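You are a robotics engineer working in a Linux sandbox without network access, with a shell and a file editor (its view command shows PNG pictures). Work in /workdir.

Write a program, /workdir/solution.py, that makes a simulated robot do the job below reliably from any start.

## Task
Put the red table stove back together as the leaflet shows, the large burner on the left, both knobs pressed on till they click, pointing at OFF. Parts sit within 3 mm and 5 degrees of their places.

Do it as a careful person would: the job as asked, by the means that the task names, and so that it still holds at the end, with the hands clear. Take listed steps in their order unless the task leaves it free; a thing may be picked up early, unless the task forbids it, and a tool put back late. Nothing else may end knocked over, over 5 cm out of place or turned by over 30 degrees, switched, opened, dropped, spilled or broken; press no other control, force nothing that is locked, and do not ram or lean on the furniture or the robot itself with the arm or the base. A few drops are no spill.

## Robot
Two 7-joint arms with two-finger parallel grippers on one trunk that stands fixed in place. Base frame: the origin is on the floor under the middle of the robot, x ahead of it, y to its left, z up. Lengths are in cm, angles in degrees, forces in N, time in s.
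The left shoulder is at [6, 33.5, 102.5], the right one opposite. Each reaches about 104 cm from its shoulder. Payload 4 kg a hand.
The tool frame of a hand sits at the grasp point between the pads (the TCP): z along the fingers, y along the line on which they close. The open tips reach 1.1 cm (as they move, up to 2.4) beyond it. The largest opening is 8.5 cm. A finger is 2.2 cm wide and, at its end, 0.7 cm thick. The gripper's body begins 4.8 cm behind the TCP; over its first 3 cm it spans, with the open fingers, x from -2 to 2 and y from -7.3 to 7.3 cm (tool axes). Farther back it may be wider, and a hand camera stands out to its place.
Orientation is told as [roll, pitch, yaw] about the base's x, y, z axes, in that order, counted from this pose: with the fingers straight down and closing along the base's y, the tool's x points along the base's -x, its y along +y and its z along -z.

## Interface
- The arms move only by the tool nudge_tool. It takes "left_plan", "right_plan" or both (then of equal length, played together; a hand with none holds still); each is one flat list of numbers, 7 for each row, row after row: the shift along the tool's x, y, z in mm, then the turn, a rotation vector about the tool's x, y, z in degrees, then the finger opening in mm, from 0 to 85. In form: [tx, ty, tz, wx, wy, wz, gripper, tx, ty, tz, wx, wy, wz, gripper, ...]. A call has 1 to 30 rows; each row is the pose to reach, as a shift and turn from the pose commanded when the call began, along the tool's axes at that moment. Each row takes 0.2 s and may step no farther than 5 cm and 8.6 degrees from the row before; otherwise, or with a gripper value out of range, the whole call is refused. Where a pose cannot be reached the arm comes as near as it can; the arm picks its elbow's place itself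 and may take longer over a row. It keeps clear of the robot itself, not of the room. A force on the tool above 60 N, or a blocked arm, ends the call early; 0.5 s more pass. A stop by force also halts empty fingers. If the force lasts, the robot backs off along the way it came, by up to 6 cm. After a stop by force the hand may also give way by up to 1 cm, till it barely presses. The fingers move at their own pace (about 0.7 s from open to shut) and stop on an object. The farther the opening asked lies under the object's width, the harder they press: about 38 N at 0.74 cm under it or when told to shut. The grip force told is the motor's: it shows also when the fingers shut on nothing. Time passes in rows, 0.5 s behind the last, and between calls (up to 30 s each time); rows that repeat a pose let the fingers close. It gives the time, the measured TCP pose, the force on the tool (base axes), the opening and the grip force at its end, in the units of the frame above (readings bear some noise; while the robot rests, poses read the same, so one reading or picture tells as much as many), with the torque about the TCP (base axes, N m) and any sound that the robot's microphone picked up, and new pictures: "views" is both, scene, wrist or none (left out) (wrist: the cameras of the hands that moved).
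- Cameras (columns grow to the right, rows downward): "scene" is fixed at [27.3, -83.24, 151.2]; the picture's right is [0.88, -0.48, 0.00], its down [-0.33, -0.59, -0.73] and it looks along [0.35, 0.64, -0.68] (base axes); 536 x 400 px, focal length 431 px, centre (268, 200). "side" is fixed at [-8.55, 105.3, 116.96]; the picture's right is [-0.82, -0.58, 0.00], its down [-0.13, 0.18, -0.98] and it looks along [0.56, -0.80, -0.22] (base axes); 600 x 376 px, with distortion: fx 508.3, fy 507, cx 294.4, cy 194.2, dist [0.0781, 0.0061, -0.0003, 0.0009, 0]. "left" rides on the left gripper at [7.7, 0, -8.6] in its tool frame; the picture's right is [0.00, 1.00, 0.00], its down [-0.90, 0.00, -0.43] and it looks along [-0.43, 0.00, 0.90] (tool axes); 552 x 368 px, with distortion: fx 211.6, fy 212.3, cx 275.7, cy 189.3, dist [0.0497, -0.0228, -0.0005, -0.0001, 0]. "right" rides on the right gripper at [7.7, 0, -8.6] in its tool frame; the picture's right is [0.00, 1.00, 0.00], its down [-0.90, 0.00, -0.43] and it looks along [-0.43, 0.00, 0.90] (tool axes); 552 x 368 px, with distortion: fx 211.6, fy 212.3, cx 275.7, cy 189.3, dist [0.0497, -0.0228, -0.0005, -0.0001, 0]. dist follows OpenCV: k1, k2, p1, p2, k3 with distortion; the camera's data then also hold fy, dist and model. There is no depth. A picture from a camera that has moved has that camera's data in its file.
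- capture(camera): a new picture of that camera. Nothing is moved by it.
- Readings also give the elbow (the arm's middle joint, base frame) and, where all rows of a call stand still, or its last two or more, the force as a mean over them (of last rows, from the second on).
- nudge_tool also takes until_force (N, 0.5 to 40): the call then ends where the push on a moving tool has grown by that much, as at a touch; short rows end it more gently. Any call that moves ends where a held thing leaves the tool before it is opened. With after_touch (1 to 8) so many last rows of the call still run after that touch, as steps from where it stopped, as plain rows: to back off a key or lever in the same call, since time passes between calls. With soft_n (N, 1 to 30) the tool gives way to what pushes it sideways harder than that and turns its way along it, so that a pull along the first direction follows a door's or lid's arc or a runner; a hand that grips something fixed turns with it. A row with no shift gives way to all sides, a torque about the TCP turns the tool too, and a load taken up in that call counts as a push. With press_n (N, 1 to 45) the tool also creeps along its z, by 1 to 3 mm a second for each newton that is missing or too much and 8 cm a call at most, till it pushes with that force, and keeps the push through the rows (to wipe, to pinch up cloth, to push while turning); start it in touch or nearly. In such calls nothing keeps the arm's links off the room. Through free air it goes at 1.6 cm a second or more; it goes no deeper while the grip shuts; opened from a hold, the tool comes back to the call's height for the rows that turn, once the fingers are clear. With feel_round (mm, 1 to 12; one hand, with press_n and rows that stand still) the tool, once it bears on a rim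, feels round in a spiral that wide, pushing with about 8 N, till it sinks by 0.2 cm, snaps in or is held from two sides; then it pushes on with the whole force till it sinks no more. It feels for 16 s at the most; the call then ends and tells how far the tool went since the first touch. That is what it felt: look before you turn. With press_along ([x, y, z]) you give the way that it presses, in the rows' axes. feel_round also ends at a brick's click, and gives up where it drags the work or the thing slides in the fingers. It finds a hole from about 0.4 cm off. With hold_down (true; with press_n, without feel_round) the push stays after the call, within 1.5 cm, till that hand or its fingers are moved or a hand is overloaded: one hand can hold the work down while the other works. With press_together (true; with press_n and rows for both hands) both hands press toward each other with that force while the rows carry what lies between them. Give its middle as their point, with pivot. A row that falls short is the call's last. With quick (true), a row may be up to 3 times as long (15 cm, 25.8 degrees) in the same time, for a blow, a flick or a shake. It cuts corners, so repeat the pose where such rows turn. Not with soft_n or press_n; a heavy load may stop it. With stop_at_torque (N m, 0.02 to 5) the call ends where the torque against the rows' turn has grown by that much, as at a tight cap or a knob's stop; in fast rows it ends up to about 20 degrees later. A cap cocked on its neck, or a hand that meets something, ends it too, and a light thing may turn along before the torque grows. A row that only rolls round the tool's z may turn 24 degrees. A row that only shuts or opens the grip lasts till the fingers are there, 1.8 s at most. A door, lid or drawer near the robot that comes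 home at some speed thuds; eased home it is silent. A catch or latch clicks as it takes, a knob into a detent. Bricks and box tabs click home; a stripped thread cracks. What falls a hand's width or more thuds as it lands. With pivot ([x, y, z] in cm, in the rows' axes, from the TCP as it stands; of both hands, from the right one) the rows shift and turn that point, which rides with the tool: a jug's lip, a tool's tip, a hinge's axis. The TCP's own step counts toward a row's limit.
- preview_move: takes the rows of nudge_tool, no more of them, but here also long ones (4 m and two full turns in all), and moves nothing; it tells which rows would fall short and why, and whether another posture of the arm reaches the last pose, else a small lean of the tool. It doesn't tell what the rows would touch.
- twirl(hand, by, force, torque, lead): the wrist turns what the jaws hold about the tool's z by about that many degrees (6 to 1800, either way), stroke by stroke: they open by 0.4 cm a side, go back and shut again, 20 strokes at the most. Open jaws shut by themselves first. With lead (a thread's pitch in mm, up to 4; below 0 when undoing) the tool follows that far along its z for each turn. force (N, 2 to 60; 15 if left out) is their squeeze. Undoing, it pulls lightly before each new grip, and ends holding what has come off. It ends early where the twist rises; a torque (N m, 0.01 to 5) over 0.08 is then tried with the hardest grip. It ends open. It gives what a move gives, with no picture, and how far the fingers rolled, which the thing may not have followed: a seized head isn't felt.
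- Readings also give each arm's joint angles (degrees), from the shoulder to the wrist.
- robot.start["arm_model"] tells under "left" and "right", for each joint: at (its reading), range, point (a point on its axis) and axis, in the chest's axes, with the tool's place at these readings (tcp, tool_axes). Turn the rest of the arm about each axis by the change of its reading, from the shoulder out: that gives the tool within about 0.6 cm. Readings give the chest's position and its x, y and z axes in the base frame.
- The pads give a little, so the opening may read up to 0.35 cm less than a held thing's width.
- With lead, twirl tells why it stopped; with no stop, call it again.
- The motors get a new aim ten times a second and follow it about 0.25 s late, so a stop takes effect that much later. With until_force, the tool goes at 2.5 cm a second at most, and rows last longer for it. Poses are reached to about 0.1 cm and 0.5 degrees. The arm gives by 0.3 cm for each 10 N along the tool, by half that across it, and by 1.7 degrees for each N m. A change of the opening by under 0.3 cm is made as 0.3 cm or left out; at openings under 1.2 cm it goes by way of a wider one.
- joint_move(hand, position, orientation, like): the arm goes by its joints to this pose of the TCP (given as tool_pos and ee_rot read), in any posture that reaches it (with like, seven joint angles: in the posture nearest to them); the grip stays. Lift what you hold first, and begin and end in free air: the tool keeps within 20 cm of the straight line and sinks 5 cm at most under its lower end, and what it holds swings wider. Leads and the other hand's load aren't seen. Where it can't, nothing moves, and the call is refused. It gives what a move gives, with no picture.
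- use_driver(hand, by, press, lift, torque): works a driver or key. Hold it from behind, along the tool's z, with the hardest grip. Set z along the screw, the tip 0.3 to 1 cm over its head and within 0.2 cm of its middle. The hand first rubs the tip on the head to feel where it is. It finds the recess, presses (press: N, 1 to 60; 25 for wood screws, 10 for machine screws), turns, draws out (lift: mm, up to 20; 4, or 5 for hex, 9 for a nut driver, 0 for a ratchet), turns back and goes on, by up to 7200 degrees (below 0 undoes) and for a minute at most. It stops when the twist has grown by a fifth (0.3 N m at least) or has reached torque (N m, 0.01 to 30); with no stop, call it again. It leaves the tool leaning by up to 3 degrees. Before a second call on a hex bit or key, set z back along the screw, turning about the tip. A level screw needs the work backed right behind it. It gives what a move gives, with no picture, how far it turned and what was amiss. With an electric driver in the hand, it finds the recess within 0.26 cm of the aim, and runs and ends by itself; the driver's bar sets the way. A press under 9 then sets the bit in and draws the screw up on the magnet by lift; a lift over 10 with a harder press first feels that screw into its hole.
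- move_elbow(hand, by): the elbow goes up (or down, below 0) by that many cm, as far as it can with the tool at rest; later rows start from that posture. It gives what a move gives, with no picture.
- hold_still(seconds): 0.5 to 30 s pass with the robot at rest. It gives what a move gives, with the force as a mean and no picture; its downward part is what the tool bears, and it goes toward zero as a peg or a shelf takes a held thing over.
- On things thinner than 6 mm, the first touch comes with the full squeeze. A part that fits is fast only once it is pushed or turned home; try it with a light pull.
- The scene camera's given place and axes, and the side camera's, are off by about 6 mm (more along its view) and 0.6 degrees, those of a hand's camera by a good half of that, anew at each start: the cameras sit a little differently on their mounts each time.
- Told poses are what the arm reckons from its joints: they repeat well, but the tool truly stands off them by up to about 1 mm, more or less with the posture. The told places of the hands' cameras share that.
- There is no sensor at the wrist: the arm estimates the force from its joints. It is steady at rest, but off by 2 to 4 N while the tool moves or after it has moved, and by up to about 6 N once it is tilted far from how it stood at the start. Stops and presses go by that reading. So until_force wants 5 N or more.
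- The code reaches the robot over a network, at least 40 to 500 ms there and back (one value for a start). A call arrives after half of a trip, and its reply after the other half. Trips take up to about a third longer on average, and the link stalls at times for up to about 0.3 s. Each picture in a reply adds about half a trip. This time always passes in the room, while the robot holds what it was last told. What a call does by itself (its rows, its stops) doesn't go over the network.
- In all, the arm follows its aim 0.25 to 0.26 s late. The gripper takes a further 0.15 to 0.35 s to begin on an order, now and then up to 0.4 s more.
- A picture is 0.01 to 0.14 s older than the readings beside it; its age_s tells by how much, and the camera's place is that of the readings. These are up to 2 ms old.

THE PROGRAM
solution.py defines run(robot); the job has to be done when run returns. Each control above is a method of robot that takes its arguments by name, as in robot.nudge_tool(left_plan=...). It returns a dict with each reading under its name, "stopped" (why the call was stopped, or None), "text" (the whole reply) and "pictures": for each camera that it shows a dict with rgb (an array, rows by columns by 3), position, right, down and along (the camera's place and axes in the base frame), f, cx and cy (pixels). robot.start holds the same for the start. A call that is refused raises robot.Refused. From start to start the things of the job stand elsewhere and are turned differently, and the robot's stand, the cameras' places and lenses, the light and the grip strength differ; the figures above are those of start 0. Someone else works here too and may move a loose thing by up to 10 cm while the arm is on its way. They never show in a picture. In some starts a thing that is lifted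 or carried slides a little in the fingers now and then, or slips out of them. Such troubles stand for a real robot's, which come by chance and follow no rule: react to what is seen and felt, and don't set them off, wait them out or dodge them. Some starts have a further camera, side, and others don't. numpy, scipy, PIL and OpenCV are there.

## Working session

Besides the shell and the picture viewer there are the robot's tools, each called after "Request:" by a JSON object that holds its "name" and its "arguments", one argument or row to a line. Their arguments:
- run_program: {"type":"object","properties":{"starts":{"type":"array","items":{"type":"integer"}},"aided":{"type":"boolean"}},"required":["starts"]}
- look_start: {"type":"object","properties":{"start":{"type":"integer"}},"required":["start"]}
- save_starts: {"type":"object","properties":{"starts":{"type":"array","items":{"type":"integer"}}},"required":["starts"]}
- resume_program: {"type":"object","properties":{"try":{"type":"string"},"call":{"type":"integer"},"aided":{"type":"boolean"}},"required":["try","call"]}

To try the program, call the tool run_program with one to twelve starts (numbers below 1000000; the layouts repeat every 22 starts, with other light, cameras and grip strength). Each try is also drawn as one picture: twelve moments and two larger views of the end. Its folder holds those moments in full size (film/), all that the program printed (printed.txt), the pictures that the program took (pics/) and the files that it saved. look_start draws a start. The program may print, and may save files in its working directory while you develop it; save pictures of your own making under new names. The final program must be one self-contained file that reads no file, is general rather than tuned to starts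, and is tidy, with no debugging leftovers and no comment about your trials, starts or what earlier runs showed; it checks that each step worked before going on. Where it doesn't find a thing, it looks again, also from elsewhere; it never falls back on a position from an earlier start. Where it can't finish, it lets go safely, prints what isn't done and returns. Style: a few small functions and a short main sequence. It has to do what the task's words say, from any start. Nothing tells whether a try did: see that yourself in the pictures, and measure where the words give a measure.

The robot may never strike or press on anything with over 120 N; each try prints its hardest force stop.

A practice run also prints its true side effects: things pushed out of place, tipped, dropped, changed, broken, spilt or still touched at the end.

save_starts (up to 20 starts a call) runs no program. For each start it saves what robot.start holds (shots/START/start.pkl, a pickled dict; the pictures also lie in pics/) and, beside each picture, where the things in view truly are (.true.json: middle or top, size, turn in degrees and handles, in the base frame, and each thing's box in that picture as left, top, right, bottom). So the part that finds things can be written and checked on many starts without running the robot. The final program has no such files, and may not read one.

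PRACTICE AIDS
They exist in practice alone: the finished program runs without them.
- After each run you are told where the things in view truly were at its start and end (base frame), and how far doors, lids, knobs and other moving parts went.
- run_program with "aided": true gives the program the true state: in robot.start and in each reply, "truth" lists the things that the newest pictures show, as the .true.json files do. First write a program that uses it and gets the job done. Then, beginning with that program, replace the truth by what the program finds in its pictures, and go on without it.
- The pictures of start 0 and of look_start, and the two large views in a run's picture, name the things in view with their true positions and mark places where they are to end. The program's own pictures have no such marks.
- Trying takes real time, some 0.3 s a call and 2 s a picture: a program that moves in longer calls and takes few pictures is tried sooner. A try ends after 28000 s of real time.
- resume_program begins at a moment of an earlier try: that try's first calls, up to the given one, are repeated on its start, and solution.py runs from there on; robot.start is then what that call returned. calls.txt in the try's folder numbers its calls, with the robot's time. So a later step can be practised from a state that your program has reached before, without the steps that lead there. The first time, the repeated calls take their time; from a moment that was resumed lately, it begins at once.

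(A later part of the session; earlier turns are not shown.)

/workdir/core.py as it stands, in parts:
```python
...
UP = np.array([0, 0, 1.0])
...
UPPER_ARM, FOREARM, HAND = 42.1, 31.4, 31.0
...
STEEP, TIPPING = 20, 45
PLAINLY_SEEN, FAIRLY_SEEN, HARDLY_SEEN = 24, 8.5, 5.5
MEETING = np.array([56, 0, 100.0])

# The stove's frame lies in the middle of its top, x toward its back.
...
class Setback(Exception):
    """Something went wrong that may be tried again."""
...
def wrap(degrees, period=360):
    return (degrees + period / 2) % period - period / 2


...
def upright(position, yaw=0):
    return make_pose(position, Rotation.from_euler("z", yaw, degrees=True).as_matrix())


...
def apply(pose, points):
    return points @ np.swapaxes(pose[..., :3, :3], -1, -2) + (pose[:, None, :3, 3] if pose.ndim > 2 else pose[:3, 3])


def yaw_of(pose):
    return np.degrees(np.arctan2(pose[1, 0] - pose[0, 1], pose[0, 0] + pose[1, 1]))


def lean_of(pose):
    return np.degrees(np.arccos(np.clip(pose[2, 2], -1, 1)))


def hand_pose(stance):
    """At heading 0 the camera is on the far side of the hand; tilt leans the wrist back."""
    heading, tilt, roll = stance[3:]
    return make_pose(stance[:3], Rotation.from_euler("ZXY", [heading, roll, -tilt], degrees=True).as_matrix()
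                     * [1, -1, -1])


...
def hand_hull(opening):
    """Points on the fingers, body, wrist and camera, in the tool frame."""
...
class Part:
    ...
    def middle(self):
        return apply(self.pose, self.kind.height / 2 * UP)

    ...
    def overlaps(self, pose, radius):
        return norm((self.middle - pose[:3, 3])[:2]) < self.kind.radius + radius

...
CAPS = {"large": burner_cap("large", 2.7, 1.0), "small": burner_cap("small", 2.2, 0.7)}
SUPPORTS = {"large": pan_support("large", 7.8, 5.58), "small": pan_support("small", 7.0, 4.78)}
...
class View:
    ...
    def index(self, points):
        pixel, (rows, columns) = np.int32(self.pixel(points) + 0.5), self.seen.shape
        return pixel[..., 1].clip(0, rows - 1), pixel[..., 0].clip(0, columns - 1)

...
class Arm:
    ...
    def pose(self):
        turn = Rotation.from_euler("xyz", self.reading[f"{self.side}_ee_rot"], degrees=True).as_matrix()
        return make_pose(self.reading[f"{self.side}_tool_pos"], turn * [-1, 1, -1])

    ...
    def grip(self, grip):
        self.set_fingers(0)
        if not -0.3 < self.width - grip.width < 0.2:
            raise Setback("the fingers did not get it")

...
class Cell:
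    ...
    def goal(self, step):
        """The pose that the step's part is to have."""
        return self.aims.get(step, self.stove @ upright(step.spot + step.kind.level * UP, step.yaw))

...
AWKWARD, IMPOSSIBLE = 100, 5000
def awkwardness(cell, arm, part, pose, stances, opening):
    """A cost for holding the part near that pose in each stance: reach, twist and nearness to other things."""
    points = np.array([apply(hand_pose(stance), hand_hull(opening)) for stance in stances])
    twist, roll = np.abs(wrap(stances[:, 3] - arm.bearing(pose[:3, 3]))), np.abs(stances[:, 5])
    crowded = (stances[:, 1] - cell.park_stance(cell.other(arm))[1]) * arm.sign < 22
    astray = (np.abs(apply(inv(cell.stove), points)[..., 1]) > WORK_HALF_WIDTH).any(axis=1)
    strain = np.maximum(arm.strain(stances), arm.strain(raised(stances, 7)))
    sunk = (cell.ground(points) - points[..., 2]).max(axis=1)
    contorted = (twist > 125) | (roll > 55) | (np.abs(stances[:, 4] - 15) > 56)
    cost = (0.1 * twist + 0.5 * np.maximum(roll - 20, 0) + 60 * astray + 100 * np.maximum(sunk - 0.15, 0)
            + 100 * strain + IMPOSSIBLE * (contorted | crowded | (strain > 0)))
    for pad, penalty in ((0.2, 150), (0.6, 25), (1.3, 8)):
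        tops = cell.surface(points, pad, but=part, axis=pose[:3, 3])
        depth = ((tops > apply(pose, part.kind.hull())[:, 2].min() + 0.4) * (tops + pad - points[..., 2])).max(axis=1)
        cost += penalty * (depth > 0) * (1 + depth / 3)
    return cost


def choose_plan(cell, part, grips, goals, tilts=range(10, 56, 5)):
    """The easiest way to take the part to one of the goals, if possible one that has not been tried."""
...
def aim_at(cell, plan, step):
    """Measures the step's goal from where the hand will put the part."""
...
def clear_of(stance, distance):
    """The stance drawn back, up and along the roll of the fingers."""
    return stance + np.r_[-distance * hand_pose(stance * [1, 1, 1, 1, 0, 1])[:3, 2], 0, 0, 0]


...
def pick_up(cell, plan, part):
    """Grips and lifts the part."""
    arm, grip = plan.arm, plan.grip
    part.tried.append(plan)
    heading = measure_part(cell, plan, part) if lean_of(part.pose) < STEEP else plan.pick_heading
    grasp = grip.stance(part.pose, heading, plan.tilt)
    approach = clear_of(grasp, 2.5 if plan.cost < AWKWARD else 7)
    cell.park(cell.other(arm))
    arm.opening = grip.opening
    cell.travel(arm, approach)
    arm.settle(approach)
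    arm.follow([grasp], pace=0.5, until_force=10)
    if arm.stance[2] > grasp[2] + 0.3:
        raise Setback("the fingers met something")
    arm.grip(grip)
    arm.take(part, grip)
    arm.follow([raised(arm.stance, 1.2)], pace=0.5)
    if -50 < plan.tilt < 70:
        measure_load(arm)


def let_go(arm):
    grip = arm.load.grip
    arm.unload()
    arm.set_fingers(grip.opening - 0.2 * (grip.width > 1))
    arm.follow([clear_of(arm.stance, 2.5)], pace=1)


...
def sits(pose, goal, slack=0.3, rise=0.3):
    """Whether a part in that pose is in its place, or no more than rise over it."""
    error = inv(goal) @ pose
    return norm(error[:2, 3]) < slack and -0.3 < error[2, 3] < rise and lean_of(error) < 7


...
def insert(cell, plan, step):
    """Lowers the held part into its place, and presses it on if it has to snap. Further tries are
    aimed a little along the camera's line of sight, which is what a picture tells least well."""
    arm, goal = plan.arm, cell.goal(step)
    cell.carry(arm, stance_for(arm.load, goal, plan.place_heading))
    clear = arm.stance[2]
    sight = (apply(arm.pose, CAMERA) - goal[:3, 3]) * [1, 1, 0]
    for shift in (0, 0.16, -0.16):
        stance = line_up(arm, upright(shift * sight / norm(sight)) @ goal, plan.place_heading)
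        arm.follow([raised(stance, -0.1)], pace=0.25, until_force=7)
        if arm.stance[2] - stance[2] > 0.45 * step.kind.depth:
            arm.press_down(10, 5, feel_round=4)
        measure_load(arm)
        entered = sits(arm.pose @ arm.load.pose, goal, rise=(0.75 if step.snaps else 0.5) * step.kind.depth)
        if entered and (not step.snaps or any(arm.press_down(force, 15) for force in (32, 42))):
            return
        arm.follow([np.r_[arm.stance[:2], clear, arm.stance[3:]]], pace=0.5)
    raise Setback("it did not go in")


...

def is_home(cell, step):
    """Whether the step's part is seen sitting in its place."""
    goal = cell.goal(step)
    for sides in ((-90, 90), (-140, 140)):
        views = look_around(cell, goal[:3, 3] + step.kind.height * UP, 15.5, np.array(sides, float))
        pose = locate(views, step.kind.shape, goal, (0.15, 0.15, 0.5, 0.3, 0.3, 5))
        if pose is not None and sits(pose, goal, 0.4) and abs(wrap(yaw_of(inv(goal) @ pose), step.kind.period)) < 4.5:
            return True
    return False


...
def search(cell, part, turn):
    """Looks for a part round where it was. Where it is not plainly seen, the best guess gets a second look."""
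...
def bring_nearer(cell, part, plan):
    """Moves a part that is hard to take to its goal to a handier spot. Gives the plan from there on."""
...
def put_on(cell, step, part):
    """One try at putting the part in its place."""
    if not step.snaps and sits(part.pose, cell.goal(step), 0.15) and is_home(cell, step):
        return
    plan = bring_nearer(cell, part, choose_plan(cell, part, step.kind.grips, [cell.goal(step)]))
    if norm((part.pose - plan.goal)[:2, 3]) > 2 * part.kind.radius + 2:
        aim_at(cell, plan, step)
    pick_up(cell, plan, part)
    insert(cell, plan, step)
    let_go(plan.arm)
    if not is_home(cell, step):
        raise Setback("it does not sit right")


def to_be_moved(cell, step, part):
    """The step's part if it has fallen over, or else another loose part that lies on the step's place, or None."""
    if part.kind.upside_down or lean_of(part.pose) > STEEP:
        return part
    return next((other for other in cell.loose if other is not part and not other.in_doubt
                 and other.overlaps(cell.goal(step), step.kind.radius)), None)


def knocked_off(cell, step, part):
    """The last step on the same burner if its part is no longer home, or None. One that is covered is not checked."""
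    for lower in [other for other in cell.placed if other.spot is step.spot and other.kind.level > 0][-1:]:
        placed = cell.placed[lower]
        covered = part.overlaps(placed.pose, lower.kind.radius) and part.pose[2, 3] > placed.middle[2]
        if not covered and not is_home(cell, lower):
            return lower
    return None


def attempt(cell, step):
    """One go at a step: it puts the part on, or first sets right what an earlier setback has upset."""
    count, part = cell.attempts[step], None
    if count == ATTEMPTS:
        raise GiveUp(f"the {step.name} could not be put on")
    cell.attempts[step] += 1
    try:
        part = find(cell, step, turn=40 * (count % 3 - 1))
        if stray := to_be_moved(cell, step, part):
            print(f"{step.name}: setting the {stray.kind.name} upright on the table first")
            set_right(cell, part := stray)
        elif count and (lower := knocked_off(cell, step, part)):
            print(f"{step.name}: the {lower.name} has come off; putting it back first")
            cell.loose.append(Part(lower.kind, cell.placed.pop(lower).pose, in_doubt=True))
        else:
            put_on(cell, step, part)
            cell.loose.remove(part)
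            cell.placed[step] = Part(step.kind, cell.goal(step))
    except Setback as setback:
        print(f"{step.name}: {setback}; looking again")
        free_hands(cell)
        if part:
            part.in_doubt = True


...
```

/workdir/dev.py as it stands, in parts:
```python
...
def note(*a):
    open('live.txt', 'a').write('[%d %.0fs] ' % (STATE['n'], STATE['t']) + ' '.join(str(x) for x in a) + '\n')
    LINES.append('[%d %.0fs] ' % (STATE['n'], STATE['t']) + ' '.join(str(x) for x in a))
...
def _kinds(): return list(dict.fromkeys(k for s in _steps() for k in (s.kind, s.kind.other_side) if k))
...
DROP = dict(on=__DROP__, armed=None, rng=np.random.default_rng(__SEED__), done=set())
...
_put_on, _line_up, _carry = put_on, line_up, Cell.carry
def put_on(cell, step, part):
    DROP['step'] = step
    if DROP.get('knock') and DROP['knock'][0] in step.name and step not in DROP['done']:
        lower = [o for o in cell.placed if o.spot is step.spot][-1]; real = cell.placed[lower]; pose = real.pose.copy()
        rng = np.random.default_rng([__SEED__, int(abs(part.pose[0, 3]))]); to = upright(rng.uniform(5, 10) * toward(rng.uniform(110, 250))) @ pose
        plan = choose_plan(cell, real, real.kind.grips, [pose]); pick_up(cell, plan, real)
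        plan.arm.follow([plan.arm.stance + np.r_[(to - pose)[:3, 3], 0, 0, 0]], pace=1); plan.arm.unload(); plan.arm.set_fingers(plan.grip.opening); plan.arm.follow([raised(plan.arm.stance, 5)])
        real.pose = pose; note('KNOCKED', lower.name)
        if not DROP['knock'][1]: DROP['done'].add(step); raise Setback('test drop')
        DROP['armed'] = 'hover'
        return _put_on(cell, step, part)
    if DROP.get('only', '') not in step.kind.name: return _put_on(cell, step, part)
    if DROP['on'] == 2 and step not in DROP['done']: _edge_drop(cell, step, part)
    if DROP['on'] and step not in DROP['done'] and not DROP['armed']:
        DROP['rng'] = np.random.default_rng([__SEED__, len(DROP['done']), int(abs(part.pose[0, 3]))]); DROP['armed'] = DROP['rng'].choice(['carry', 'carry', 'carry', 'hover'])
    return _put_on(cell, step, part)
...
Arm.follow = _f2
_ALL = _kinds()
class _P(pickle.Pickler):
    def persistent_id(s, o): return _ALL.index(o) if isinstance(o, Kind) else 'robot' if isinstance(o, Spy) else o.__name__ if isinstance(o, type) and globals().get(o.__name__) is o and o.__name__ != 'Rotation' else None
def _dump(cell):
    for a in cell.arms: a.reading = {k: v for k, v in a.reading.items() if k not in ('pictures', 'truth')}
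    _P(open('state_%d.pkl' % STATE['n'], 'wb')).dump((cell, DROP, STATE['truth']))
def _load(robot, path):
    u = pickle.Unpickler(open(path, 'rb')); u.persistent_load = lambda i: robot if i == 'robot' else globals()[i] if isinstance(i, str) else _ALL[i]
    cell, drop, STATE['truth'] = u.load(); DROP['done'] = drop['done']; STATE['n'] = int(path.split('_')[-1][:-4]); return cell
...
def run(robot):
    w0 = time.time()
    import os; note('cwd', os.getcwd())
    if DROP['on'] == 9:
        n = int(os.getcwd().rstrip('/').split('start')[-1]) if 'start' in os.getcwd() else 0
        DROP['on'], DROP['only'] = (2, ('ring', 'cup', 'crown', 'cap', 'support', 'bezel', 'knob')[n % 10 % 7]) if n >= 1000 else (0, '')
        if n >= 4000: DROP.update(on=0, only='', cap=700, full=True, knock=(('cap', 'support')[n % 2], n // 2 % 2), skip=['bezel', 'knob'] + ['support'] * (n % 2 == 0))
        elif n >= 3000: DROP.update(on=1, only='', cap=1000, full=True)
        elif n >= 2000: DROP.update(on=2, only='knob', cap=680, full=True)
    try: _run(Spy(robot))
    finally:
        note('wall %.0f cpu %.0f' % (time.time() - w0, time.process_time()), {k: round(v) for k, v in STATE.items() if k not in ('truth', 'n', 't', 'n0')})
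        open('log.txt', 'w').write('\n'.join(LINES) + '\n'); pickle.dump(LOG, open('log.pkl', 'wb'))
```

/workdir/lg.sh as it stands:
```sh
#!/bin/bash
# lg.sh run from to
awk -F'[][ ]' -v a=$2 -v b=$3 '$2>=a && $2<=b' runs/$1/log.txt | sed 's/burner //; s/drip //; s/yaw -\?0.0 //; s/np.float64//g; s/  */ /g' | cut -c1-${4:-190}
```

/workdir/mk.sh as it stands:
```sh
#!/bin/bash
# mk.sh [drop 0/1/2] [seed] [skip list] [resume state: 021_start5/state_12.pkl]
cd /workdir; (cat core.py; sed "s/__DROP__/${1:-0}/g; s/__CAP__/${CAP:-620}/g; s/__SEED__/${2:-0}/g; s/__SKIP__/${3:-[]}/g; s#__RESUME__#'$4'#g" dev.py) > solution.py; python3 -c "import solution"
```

```bash
cd /workdir; python3 - <<'E'
s=open('core.py').read()
def rep(a,b):
    global s
    assert s.count(a)==1,(s.count(a),a)
    s=s.replace(a,b)
# approach above the part
rep("""    approach = clear_of(grasp, 2.5 if plan.cost < AWKWARD else 7)
""","""    approach = clear_of(grasp, max(2.5, part.kind.height - grip.low + 1) if plan.cost < AWKWARD else 7)
""")
# feel round only where it is plainly blocked
rep("stance[2] > 0.45 * step.kind.depth:","stance[2] > 0.6 * step.kind.depth:")
# elbow
rep("""    points = np.array([apply(hand_pose(stance), hand_hull(opening)) for stance in stances])
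""","""    with_forearm = np.r_[hand_hull(opening), [-(HAND + 20) * UP]]
    points = np.array([apply(hand_pose(stance), with_forearm) for stance in stances])
""")
# strict check for the parts on top of a stack
rep('''def is_home(cell, step):
    """Whether the step's part is seen sitting in its place."""''','''def is_home(cell, step, slack=SEATED):
    """Whether the step's part is seen sitting in its place."""''')
rep("""        if pose is not None and sits(pose, goal, 0.4) and abs(wrap(yaw_of(inv(goal) @ pose), step.kind.period)) < 4.5:
""","""        if pose is not None and sits(pose, goal, slack) and abs(wrap(yaw_of(inv(goal) @ pose), step.kind.period)) < 4.5:
""")
rep("""PLAINLY_SEEN, FAIRLY_SEEN, HARDLY_SEEN = 24, 8.5, 5.5
""","""PLAINLY_SEEN, FAIRLY_SEEN, HARDLY_SEEN = 24, 8.5, 5.5
SEATED, WELL_CENTRED = 0.4, 0.22
""")
rep('''    """One try at putting the part in its place."""
''','''    """One try at putting the part in its place. One that has much play there is put on anew if it sits off centre."""
''')
rep("""    if not is_home(cell, step):
        raise Setback("it does not sit right")
""","""    has_play = step.kind in (*CAPS.values(), *SUPPORTS.values())
    if not is_home(cell, step, WELL_CENTRED if has_play and cell.attempts[step] < 4 else SEATED):
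        raise Setback("it does not sit right")
""")
rep('''    if part.kind.upside_down or lean_of(part.pose) > STEEP:
        return part
    return next((other for other in cell.loose if other is not part and not other.in_doubt
                 and other.overlaps(cell.goal(step), step.kind.radius)), None)
''','''    def in_the_way(other):
        return other is not part and other.overlaps(cell.goal(step), step.kind.radius)

    if part.kind.upside_down or lean_of(part.pose) > STEEP:
        return part
    for other in filter(in_the_way, cell.loose):
        if other.in_doubt:
            search(cell, other, 0)
        if in_the_way(other) and not other.in_doubt:
            return other
    return None
''')
rep('''def knocked_off(cell, step, part):''','''def knocked_off(cell, step):''')
rep('''        covered = part.overlaps(placed.pose, lower.kind.radius) and part.pose[2, 3] > placed.middle[2]
''','''        covered = any(part.overlaps(placed.pose, lower.kind.radius) and part.pose[2, 3] > placed.middle[2]
                      for part in cell.loose)
''')
rep("knocked_off(cell, step, part)):","knocked_off(cell, step)):")
open('core.py','w').write(s)
E
awk 'length>120' core.py
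CAP=620 ./mk.sh 9 1; cp core.py core_v032.py
```

```text
(no output)
```

```bash
cd /workdir; python3 - <<'E'
s=open('dev.py').read()
s=s.replace("        if n >= 4000: DROP.update(","        if n >= 5000: DROP.update(on=0, only='', cap=700, full=True, reseat=True, skip=['bezel', 'knob'])\n        elif n >= 4000: DROP.update(")
s=s.replace("_ALL = _kinds()\n","""_ALL = _kinds()
_is_home = is_home
def is_home(cell, step, slack=SEATED):
    r = _is_home(cell, step, slack)
    if DROP.get('reseat') and slack < SEATED and step not in DROP['done']: DROP['done'].add(step); DROP['pick'] = step; note('FORCED RESEAT', r); return False
    if DROP.get('pick') is step and sys._getframe(1).f_code.co_name == 'put_on': DROP['pick'] = None; return r and slack < SEATED
    return r
""")
open('dev.py','w').write(s)
E
CAP=620 ./mk.sh 9 1
```

```text
(no output)
```

Request:
{"name": "run_program", "arguments": {
  "starts": [604,614,4002,5000,5001,5002],
  "aided": true
}}

```text
start 604: the program ran to its end; ended at 785 s after 433 calls; force stops 0; side effects: none; picture: runs/032_start604/film.png
truly, at the start (base frame, cm): large drip ring middle [59.6, 39.0, 74.6], turned -82.0 degrees; large burner cup middle [54.8, 22.6, 75.4], turned 138.0 degrees; large burner crown middle [53.7, -12.1, 74.8], turned -80.0 degrees; large burner cap middle [53.9, 4.1, 74.6], turned -83.0 degrees; large pan support middle [77.6, 36.2, 76.7], turned 179.0 degrees; stove knob bezel middle [73.1, 51.7, 74.4], turned 0.0 degrees; small drip ring middle [59.4, -41.4, 74.6], turned 88.0 degrees; small burner cup middle [63.1, -28.3, 75.4], turned -145.0 degrees; small burner crown middle [52.2, 14.6, 74.8], turned -87.0 degrees; small burner cap middle [57.1, -3.2, 74.6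], turned -85.0 degrees; small pan support middle [89.9, -36.7, 76.7], turned 14.0 degrees; stove knob bezel middle [85.1, -25.1, 74.4], turned -36.0 degrees; black stove knob middle [62.1, 53.8, 75.2], turned -64.0 degrees; black stove knob middle [78.0, -35.3, 75.2], turned 117.0 degrees; red table stove middle [74.0, 0.0, 77.9], turned -90.0 degrees
truly, at the end (base frame, cm): large drip ring middle [76.8, 10.5, 80.6], turned -116.0 degrees; large burner cup middle [76.9, 10.5, 81.6], turned 138.0 degrees; large burner crown middle [76.9, 10.4, 83.1], turned -50.0 degrees; large burner cap middle [76.9, 10.4, 84.0], turned -69.0 degrees; large pan support middle [76.8, 10.4, 83.0], turned 180.0 degrees; stove knob bezel middle [65.7, 4.0, 80.4], turned -15.0 degrees; small drip ring middle [76.8, -10.6, 80.6], turned 97.0 degrees; small burner cup middle [76.8, -10.5, 81.6], turned -131.0 degrees; small burner crown middle [76.8, -10.5, 83.1], turned -118.0 degrees; small burner cap middle [76.8, -10.5, 84.0], turned -106.0 degrees; small pan support middle [76.9, -10.5, 83.0], turned 90.0 degrees; stove knob bezel middle [65.6, -4.0, 80.4], turned -96.0 degrees; black stove knob middle [65.7, 4.0, 82.1], turned -90.0 degrees; black stove knob middle [65.7, -4.0, 82.1], turned -90.0 degrees
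[54] large drip ring: the fingers did not get it; looking again
[396] right knob: it slipped out of the fingers; looking again
[433] The stove is together.

start 614: the program ran to its end; ended at 807 s after 424 calls; force stops 0; side effects: none; picture: runs/032_start614/film.png
truly, at the start (base frame, cm): large drip ring middle [59.7, 33.2, 74.6], turned -92.0 degrees; large burner cup middle [55.1, 18.0, 75.4], turned -5.0 degrees; large burner crown middle [56.9, -17.3, 74.8], turned -73.0 degrees; large burner cap middle [55.1, -1.4, 74.6], turned 161.0 degrees; large pan support middle [81.0, 30.2, 76.7], turned 104.0 degrees; stove knob bezel middle [64.4, 20.4, 74.4], turned -59.0 degrees; small drip ring middle [56.5, -47.7, 74.6], turned -59.0 degrees; small burner cup middle [51.9, -26.8, 75.4], turned -19.0 degrees; small burner crown middle [56.0, 8.4, 74.8], turned 99.0 degrees; small burner cap middle [53.4, -9.4, 74.6], turned -103.0 degrees; small pan support middle [82.1, -34.7, 76.7], turned 73.0 degrees; stove knob bezel middle [59.4, -31.1, 74.4], turned 23.0 degrees; black stove knob middle [75.4, 41.9, 75.2], turned 96.0 degrees; black stove knob middle [68.8, -51.4, 75.2], turned -149.0 degrees
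truly, at the end (base frame, cm): large drip ring middle [76.8, 5.6, 80.6], turned -139.0 degrees; large burner cup middle [76.8, 5.5, 81.6], turned -4.0 degrees; large burner crown middle [76.7, 5.5, 83.1], turned -74.0 degrees; large burner cap middle [76.7, 5.6, 84.0], turned 161.0 degrees; large pan support middle [76.9, 5.5, 83.0], turned 90.0 degrees; stove knob bezel middle [65.7, -1.1, 80.4], turned 1.0 degrees; small drip ring middle [76.9, -15.5, 80.6], turned -30.0 degrees; small burner cup middle [76.8, -15.5, 81.6], turned 15.0 degrees; small burner crown middle [76.9, -15.4, 83.1], turned 65.0 degrees; small burner cap middle [76.8, -15.5, 84.0], turned -118.0 degrees; small pan support middle [76.8, -15.5, 83.0], turned 90.0 degrees; stove knob bezel middle [65.7, -9.0, 80.4], turned 38.0 degrees; black stove knob middle [65.7, -1.0, 82.1], turned -90.0 degrees; black stove knob middle [65.7, -9.0, 82.1], turned -90.0 degrees
[51] large drip ring: it is not where it was; looking again
[133] small burner cup: it slipped out of the fingers; looking again
[424] The stove is together.

start 4002: the program ran to its end; ended at 997 s after 447 calls; force stops 0; side effects: none; picture: runs/032_start4002/film.png
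truly, at the start (base frame, cm): large drip ring middle [59.7, 33.2, 74.6], turned -92.0 degrees; large burner cup middle [55.1, 18.0, 75.4], turned -5.0 degrees; large burner crown middle [56.9, -17.3, 74.8], turned -73.0 degrees; large burner cap middle [55.1, -1.4, 74.6], turned 161.0 degrees; large pan support middle [81.0, 30.2, 76.7], turned 104.0 degrees; stove knob bezel middle [64.4, 20.4, 74.4], turned -59.0 degrees; small drip ring middle [56.5, -47.7, 74.6], turned -59.0 degrees; small burner cup middle [51.9, -26.8, 75.4], turned -19.0 degrees; small burner crown middle [56.0, 8.4, 74.8], turned 99.0 degrees; small burner cap middle [53.4, -9.4, 74.6], turned -103.0 degrees; small pan support middle [82.1, -34.7, 76.7], turned 73.0 degrees; stove knob bezel middle [59.4, -31.1, 74.4], turned 23.0 degrees; black stove knob middle [75.4, 41.9, 75.2], turned 96.0 degrees; black stove knob middle [68.8, -51.4, 75.2], turned -149.0 degrees
truly, at the end (base frame, cm): large drip ring middle [76.9, 5.5, 80.6], turned -108.0 degrees; large burner cup middle [76.8, 5.4, 81.6], turned -5.0 degrees; large burner crown middle [76.9, 5.4, 83.1], turned -97.0 degrees; large burner cap middle [76.9, 5.4, 84.0], turned 88.0 degrees; large pan support middle [81.0, 30.2, 76.7], turned 104.0 degrees; stove knob bezel middle [64.4, 20.4, 74.4], turned -59.0 degrees; small drip ring middle [76.8, -15.6, 80.6], turned -32.0 degrees; small burner cup middle [76.8, -15.6, 81.6], turned -19.0 degrees; small burner crown middle [76.8, -15.6, 83.1], turned 34.0 degrees; small burner cap middle [76.8, -15.5, 84.0], turned -58.0 degrees; small pan support middle [82.1, -34.7, 76.7], turned 73.0 degrees; stove knob bezel middle [59.4, -31.1, 74.4], turned 23.0 degrees; black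 stove knob middle [75.4, 41.9, 75.2], turned 96.0 degrees; black stove knob middle [68.8, -51.4, 75.2], turned -149.0 degrees
[241] large burner cap: the large burner crown has come off; putting it back first
[253] large burner crown: setting the large burner cap upright on the table first
[371] small burner cap: the small burner crown has come off; putting it back first
[377] small burner crown: setting the small burner cap upright on the table first
[447] The stove is together.

start 5000: the program ran to its end; ended at 929 s after 485 calls; force stops 0; side effects: none; picture: runs/032_start5000/film.png
truly, at the start (base frame, cm): large drip ring middle [55.4, 33.5, 74.6], turned 4.0 degrees; large burner cup middle [68.5, 33.7, 75.4], turned 21.0 degrees; large burner crown middle [53.3, -20.8, 74.8], turned -106.0 degrees; large burner cap middle [56.3, 0.7, 74.6], turned -28.0 degrees; large pan support middle [80.0, 27.1, 76.7], turned -180.0 degrees; stove knob bezel middle [65.6, 21.5, 74.4], turned -103.0 degrees; small drip ring middle [63.5, -49.4, 74.6], turned -2.0 degrees; small burner cup middle [54.7, -28.4, 75.4], turned 90.0 degrees; small burner crown middle [55.8, 16.5, 74.8], turned -1.0 degrees; small burner cap middle [56.0, -11.5, 74.6], turned -94.0 degrees; small pan support middle [87.1, -38.2, 76.7], turned 126.0 degrees; stove knob bezel middle [64.1, -34.5, 74.4], turned -73.0 degrees; black stove knob middle [74.4, 43.0, 75.2], turned -67.0 degrees; black stove knob middle [54.9, -38.8, 75.2], turned -89.0 degrees
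truly, at the end (base frame, cm): large drip ring middle [76.8, 5.5, 80.6], turned -12.0 degrees; large burner cup middle [76.9, 5.5, 81.6], turned 7.0 degrees; large burner crown middle [76.9, 5.6, 83.1], turned -90.0 degrees; large burner cap middle [76.9, 5.7, 84.0], turned -28.0 degrees; large pan support middle [76.9, 5.6, 83.0], turned -180.0 degrees; stove knob bezel middle [65.6, 21.5, 74.4], turned -103.0 degrees; small drip ring middle [76.8, -15.5, 80.6], turned 27.0 degrees; small burner cup middle [76.8, -15.6, 81.6], turned 61.0 degrees; small burner crown middle [76.8, -15.6, 83.1], turned -29.0 degrees; small burner cap middle [76.9, -15.6, 84.0], turned -59.0 degrees; small pan support middle [76.9, -15.5, 83.0], turned -180.0 degrees; stove knob bezel middle [64.1, -34.5, 74.4], turned -73.0 degrees; black stove knob middle [74.4, 43.0, 75.2], turned -67.0 degrees; black stove knob middle [54.9, -38.8, 75.2], turned -89.0 degrees
[219] large burner cap: it does not sit right; looking again
[267] small burner cap: it slipped out of the fingers; looking again
[300] small burner cap: it does not sit right; looking again
[322] small burner cap: it slipped out of the fingers; looking again
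[386] large pan support: it does not sit right; looking again
[450] small pan support: it does not sit right; looking again
[485] The stove is together.

start 5001: the program ran to its end; ended at 970 s after 466 calls; force stops 0; side effects: none; picture: runs/032_start5001/film.png
truly, at the start (base frame, cm): large drip ring middle [59.5, 31.5, 74.6], turned -90.0 degrees; large burner cup middle [57.3, 16.4, 75.4], turned -8.0 degrees; large burner crown middle [72.7, -35.9, 74.8], turned 118.0 degrees; large burner cap middle [57.6, -7.1, 74.6], turned -89.0 degrees; large pan support middle [78.8, 32.6, 76.7], turned 98.0 degrees; stove knob bezel middle [76.9, 20.0, 74.4], turned -107.0 degrees; small drip ring middle [61.7, -49.8, 74.6], turned 0.0 degrees; small burner cup middle [53.9, -29.6, 75.4], turned -163.0 degrees; small burner crown middle [52.8, 5.0, 74.8], turned -34.0 degrees; small burner cap middle [51.2, -18.1, 74.6], turned 84.0 degrees; small pan support middle [84.3, -36.0, 76.7], turned 177.0 degrees; stove knob bezel middle [64.0, -39.7, 74.4], turned -106.0 degrees; black stove knob middle [65.4, 48.7, 75.2], turned -147.0 degrees; black stove knob middle [71.9, -44.5, 75.2], turned 68.0 degrees
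truly, at the end (base frame, cm): large drip ring middle [76.8, 5.5, 80.6], turned -104.0 degrees; large burner cup middle [76.8, 5.5, 81.6], turned -8.0 degrees; large burner crown middle [76.7, 5.5, 83.1], turned 146.0 degrees; large burner cap middle [76.7, 5.6, 84.0], turned -94.0 degrees; large pan support middle [76.7, 5.6, 83.0], turned 90.0 degrees; stove knob bezel middle [76.9, 20.0, 74.4], turned -107.0 degrees; small drip ring middle [76.8, -15.6, 80.6], turned 45.0 degrees; small burner cup middle [76.8, -15.4, 81.6], turned -150.0 degrees; small burner crown middle [76.8, -15.5, 83.1], turned -68.0 degrees; small burner cap middle [76.9, -15.5, 84.0], turned 82.0 degrees; small pan support middle [76.9, -15.7, 83.0], turned -180.0 degrees; stove knob bezel middle [64.0, -39.7, 74.4], turned -106.0 degrees; black stove knob middle [65.4, 48.7, 75.2], turned -147.0 degrees; black stove knob middle [71.9, -44.5, 75.2], turned 68.0 degrees
[216] large burner cap: it does not sit right; looking again
[279] small burner cap: it does not sit right; looking again
[301] small burner cap: the fingers did not get it; looking again
[321] small burner cap: it slipped out of the fingers; looking again
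[362] large pan support: it does not sit right; looking again
[424] small pan support: it does not sit right; looking again
[466] The stove is together.

start 5002: the program ran to its end; ended at 862 s after 486 calls; force stops 0; side effects: none; picture: runs/032_start5002/film.png
truly, at the start (base frame, cm): large drip ring middle [67.9, 31.8, 74.6], turned -130.0 degrees; large burner cup middle [60.3, 4.7, 75.4], turned -142.0 degrees; large burner crown middle [59.8, -27.6, 74.8], turned -27.0 degrees; large burner cap middle [59.8, -12.6, 74.6], turned -91.0 degrees; large pan support middle [86.9, 16.3, 76.7], turned 74.0 degrees; stove knob bezel middle [71.6, 10.2, 74.4], turned -91.0 degrees; small drip ring middle [59.5, -52.9, 74.6], turned 29.0 degrees; small burner cup middle [61.9, -39.0, 75.4], turned 68.0 degrees; small burner crown middle [60.7, -3.4, 74.8], turned -91.0 degrees; small burner cap middle [60.6, -19.5, 74.6], turned -77.0 degrees; small pan support middle [87.8, -51.1, 76.7], turned 9.0 degrees; stove knob bezel middle [77.0, -44.6, 74.4], turned 11.0 degrees; black stove knob middle [73.2, 18.1, 75.2], turned -108.0 degrees; black stove knob middle [75.3, -52.3, 75.2], turned 5.0 degrees; red table stove middle [79.0, -15.0, 77.9], turned -90.0 degrees
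truly, at the end (base frame, cm): large drip ring middle [81.8, -4.6, 80.6], turned 155.0 degrees; large burner cup middle [81.8, -4.6, 81.6], turned -174.0 degrees; large burner crown middle [81.8, -4.7, 83.1], turned -62.0 degrees; large burner cap middle [81.8, -4.7, 84.0], turned -124.0 degrees; large pan support middle [81.8, -4.4, 83.0], turned 0.0 degrees; stove knob bezel middle [71.6, 10.2, 74.4], turned -91.0 degrees; small drip ring middle [81.8, -25.6, 80.6], turned 45.0 degrees; small burner cup middle [81.8, -25.5, 81.6], turned 67.0 degrees; small burner crown middle [81.7, -25.6, 83.1], turned -105.0 degrees; small burner cap middle [81.7, -25.5, 84.0], turned -75.0 degrees; small pan support middle [81.7, -25.5, 83.0], turned 0.0 degrees; stove knob bezel middle [77.0, -44.6, 74.4], turned 11.0 degrees; black stove knob middle [73.2, 18.1, 75.2], turned -108.0 degrees; black stove knob middle [75.3, -52.3, 75.2], turned 5.0 degrees
[207] large burner cap: it does not sit right; looking again
[242] large burner cap: it slipped out of the fingers; looking again
[313] small burner cap: it does not sit right; looking again
[386] large pan support: it does not sit right; looking again
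[445] small pan support: it does not sit right; looking again
[486] The stove is together.
```

```bash
cd /workdir; ./lg.sh 032_start5002 207 270 200; echo; ./lg.sh 032_start5001 279 340 200; echo;  ./lg.sh 032_start5000 300 345 200
```

```text
[207 362s] fit is_home large cap v79 sc 0.53 sh 0.88 col 0.9 mv [-0.01 0.04 0.01] err [ 0.1 -0.01 0.02] lean 0.0/0 
[207 362s] FORCED RESEAT True
[207 362s] >>> large cap: it does not sit right; looking again
[222 392s] search 25s large cap D err [ 0.09 -0. -0.07] lean 2.4/0 [81.79 -4.5 83.93]
[226 408s] fit is_home large cap v87 sc 0.50 sh 0.91 col 0.9 mv [-0. 0.01 -0. ] err [ 0.11 -0.04 0.01] lean 0.0/0 
[226 408s] PLAN large cap cost 6 right tilt 25 h 19->15 roll 0 0.6s
[228 411s] fit measure_part large cap v89 sc 0.54 sh 0.90 col 0.9 mv [ 0.01 -0.01 0. ] err [ 0.1 -0.02 -0.07] lean 2.4/0 
[235 421s] fit in_hand large cap v90 sc 0.62 sh 0.94 col 1.0 mv [ 0.11 -0.06 0.24] err [ 0.17 -0.08 0.19] lean 2.4/0 
[237 424s] fit in_hand large cap v91 sc 0.66 sh 1.00 col 1.0 mv [ 0.08 -0.06 0.17] err [ 0.14 -0.05 0.13] lean 0.1/2 
[241 428s] fit in_hand large cap v92 sc 0.57 sh 0.94 col 1.0 mv [ 0.08 -0.04 0.18] err [ 0.18 -0. 0.12] lean 0.3/2 
[242 431s] text {'until_force': 7} ['stopped in row 6 (right hand): the held thing left the tool; the commanded pose is now the meas']
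[242 431s] >>> large cap: it slipped out of the fingers; looking again
[259 463s] search 26s large cap D err [ 0.11 -0.07 -0.07] lean 0.9/0 [81.71 -4.67 83.93]
[259 463s] PLAN large cap cost 11 left tilt 35 h -30->-30 roll 0 0.5s
[262 484s] fit measure_part large cap v99 sc 0.45 sh 0.81 col 1.0 mv [-0.05 0.07 -0. ] err [ 0.07 0.01 -0.07] lean 0.9/0 
[267 492s] fit in_hand large cap v100 sc 0.80 sh 1.00 col 1.0 mv [ 0.13 -0.02 0.07] err [-0.03 0.03 0. ] lean 1.0/0 
[269 494s] fit in_hand large cap v101 sc 0.55 sh 0.95 col 1.0 mv [0.06 0.02 0.15] err [-0.1 0.1 0.05] lean 0.9/1 

[279 556s] fit is_home small cap v103 sc 0.51 sh 0.86 col 0.9 mv [ 0.01 -0.02 0.04] err [-0.06 -0.06 0.03] lean 0.0/0 
[279 556s] FORCED RESEAT True
[279 556s] >>> small cap: it does not sit right; looking again
[291 584s] search 27s small cap D err [-0.08 -0.09 -0.09] lean 1.1/0 [ 76.72 -15.59 83.91]
[295 602s] fit is_home small cap v111 sc 0.49 sh 0.90 col 0.8 mv [ 0.04 -0.02 0.07] err [-0.04 -0.07 0.06] lean 0.0/0 
[295 602s] PLAN small cap cost 3 right tilt 15 h -14->15 roll 0 0.6s
[297 605s] fit measure_part small cap v113 sc 0.54 sh 0.94 col 1.0 mv [-0.02 -0.03 0. ] err [-0.1 -0.12 -0.09] lean 1.1/0 
[301 614s] >>> small cap: the fingers did not get it; looking again
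[315 644s] search 27s small cap D err [-0.01 -0.04 -0.07] lean 6.1/0 [ 76.69 -15.74 83.93]
[315 644s] PLAN small cap cost 6 right tilt 20 h 41->15 roll 0 0.5s
[317 661s] fit measure_part small cap v120 sc 0.49 sh 0.83 col 0.9 mv [-0.02 0.02 0. ] err [-0.04 -0.02 -0.07] lean 6.1/0 
[321 670s] text {} ['stopped in row 4 (right hand): the held thing left the tool; the commanded pose is now the meas']
[321 670s] >>> small cap: it slipped out of the fingers; looking again
[323 675s] follow free_hands {} off [-0.32 0.56 -0.53 0.49 -0.28 0.67] F [1.3, -1.5, -0.4] w 4.46
[335 701s] search 27s small cap D err [-0.03 -0.06 -0.13] lean 3.2/0 [ 76.87 -15.56 83.87]
[339 719s] fit is_home small cap v127 sc 0.52 sh 0.90 col 0.8 mv [ 0.13 -0.03 0.01] err [-0.04 -0.08 0.01] lean 0.0/0 
[339 719s] PLAN large pan support cost 6 left tilt 15 h -36->-45 roll 0 0.2s

[300 573s] fit is_home small cap v110 sc 0.48 sh 0.90 col 0.8 mv [0.01 0.02 0.05] err [-0.02 -0.03 0.06] lean 0.0/0 
[300 573s] FORCED RESEAT True
[300 573s] >>> small cap: it does not sit right; looking again
[312 599s] search 26s small cap D err [-0. 0.01 -0.1 ] lean 2.1/0 [ 76.8 -15.49 83.9 ]
[316 616s] fit is_home small cap v118 sc 0.47 sh 0.90 col 0.8 mv [0.04 0.03 0.02] err [ 0.01 -0.02 0.03] lean 0.0/0 
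[316 616s] PLAN small cap cost 4 right tilt 15 h 46->15 roll 0 0.6s
[318 619s] fit measure_part small cap v120 sc 0.54 sh 0.90 col 0.9 mv [ 0.01 -0.02 0. ] err [ 0.01 -0.02 -0.1 ] lean 2.1/0 
[322 627s] text {} ['stopped in row 4 (right hand): the held thing left the tool; the commanded pose is now the meas']
[322 627s] >>> small cap: it slipped out of the fingers; looking again
[336 657s] search 27s small cap D err [-0.03 -0.08 -0.07] lean 2.0/0 [ 77.07 -15.58 83.93]
[336 657s] PLAN small cap cost 7 right tilt 15 h 16->15 roll 0 0.6s
[338 673s] fit measure_part small cap v127 sc 0.62 sh 0.98 col 0.9 mv [-0.02 0.04 -0. ] err [-0.04 -0.04 -0.07] lean 2.0/0 
[343 682s] fit in_hand small cap v128 sc 0.53 sh 0.95 col 1.0 mv [-0.04 -0.09 -0.01] err [-0.05 -0.04 -0.06] lean 2.2/0 
[345 684s] fit in_hand small cap v129 sc 0.50 sh 0.92 col 1.0 mv [-0.03 -0.1 -0.01] err [-0.03 -0.09 -0.1 ] lean 0.6/2 
```

```bash
cd /workdir; python3 - <<'E'
s=open('core.py').read()
a=s.index("def put_on(cell, step, part):"); b=s.index("def to_be_moved(")
s=s[:a]+'''def slack_for(cell, step):
    """How far off centre a part may sit. One that has much play is put on anew, a few times, to centre it better."""
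    has_play = step.kind in (*CAPS.values(), *SUPPORTS.values())
    return WELL_CENTRED if has_play and cell.attempts[step] < 4 else SEATED


def put_on(cell, step, part):
    """One try at putting the part in its place. One that sits there badly is gripped high, clear of its seat."""
    if sits(part.pose, cell.goal(step), SEATED):
        if not step.snaps and is_home(cell, step, slack_for(cell, step)):
            return
        part.pose = upright(np.r_[part.pose[:2, 3], cell.goal(step)[2, 3] + 0.15], yaw_of(part.pose))
    plan = bring_nearer(cell, part, choose_plan(cell, part, step.kind.grips, [cell.goal(step)]))
    if norm((part.pose - plan.goal)[:2, 3]) > 2 * part.kind.radius + 2:
        aim_at(cell, plan, step)
    pick_up(cell, plan, part)
    insert(cell, plan, step)
    let_go(plan.arm)
    if not is_home(cell, step, slack_for(cell, step)):
        raise Setback("it does not sit right")


'''+s[b:]
s=s.replace("def is_home(cell, step, slack=SEATED):","def is_home(cell, step, slack):").replace("not is_home(cell, lower):","not is_home(cell, lower, SEATED):")
open('core.py','w').write(s)
s=open('dev.py').read()
s=s.replace("reseat=True, skip=['bezel', 'knob'])","reseat=True, skip=['bezel', 'knob', 'ring', 'support'])")
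s=s.replace("DROP['pick'] = None; return r and slack < SEATED","DROP['pick'] = None; return False")
open('dev.py','w').write(s)
E
awk 'length>120' core.py; CAP=620 ./mk.sh 9 1
```

```text
(no output)
```

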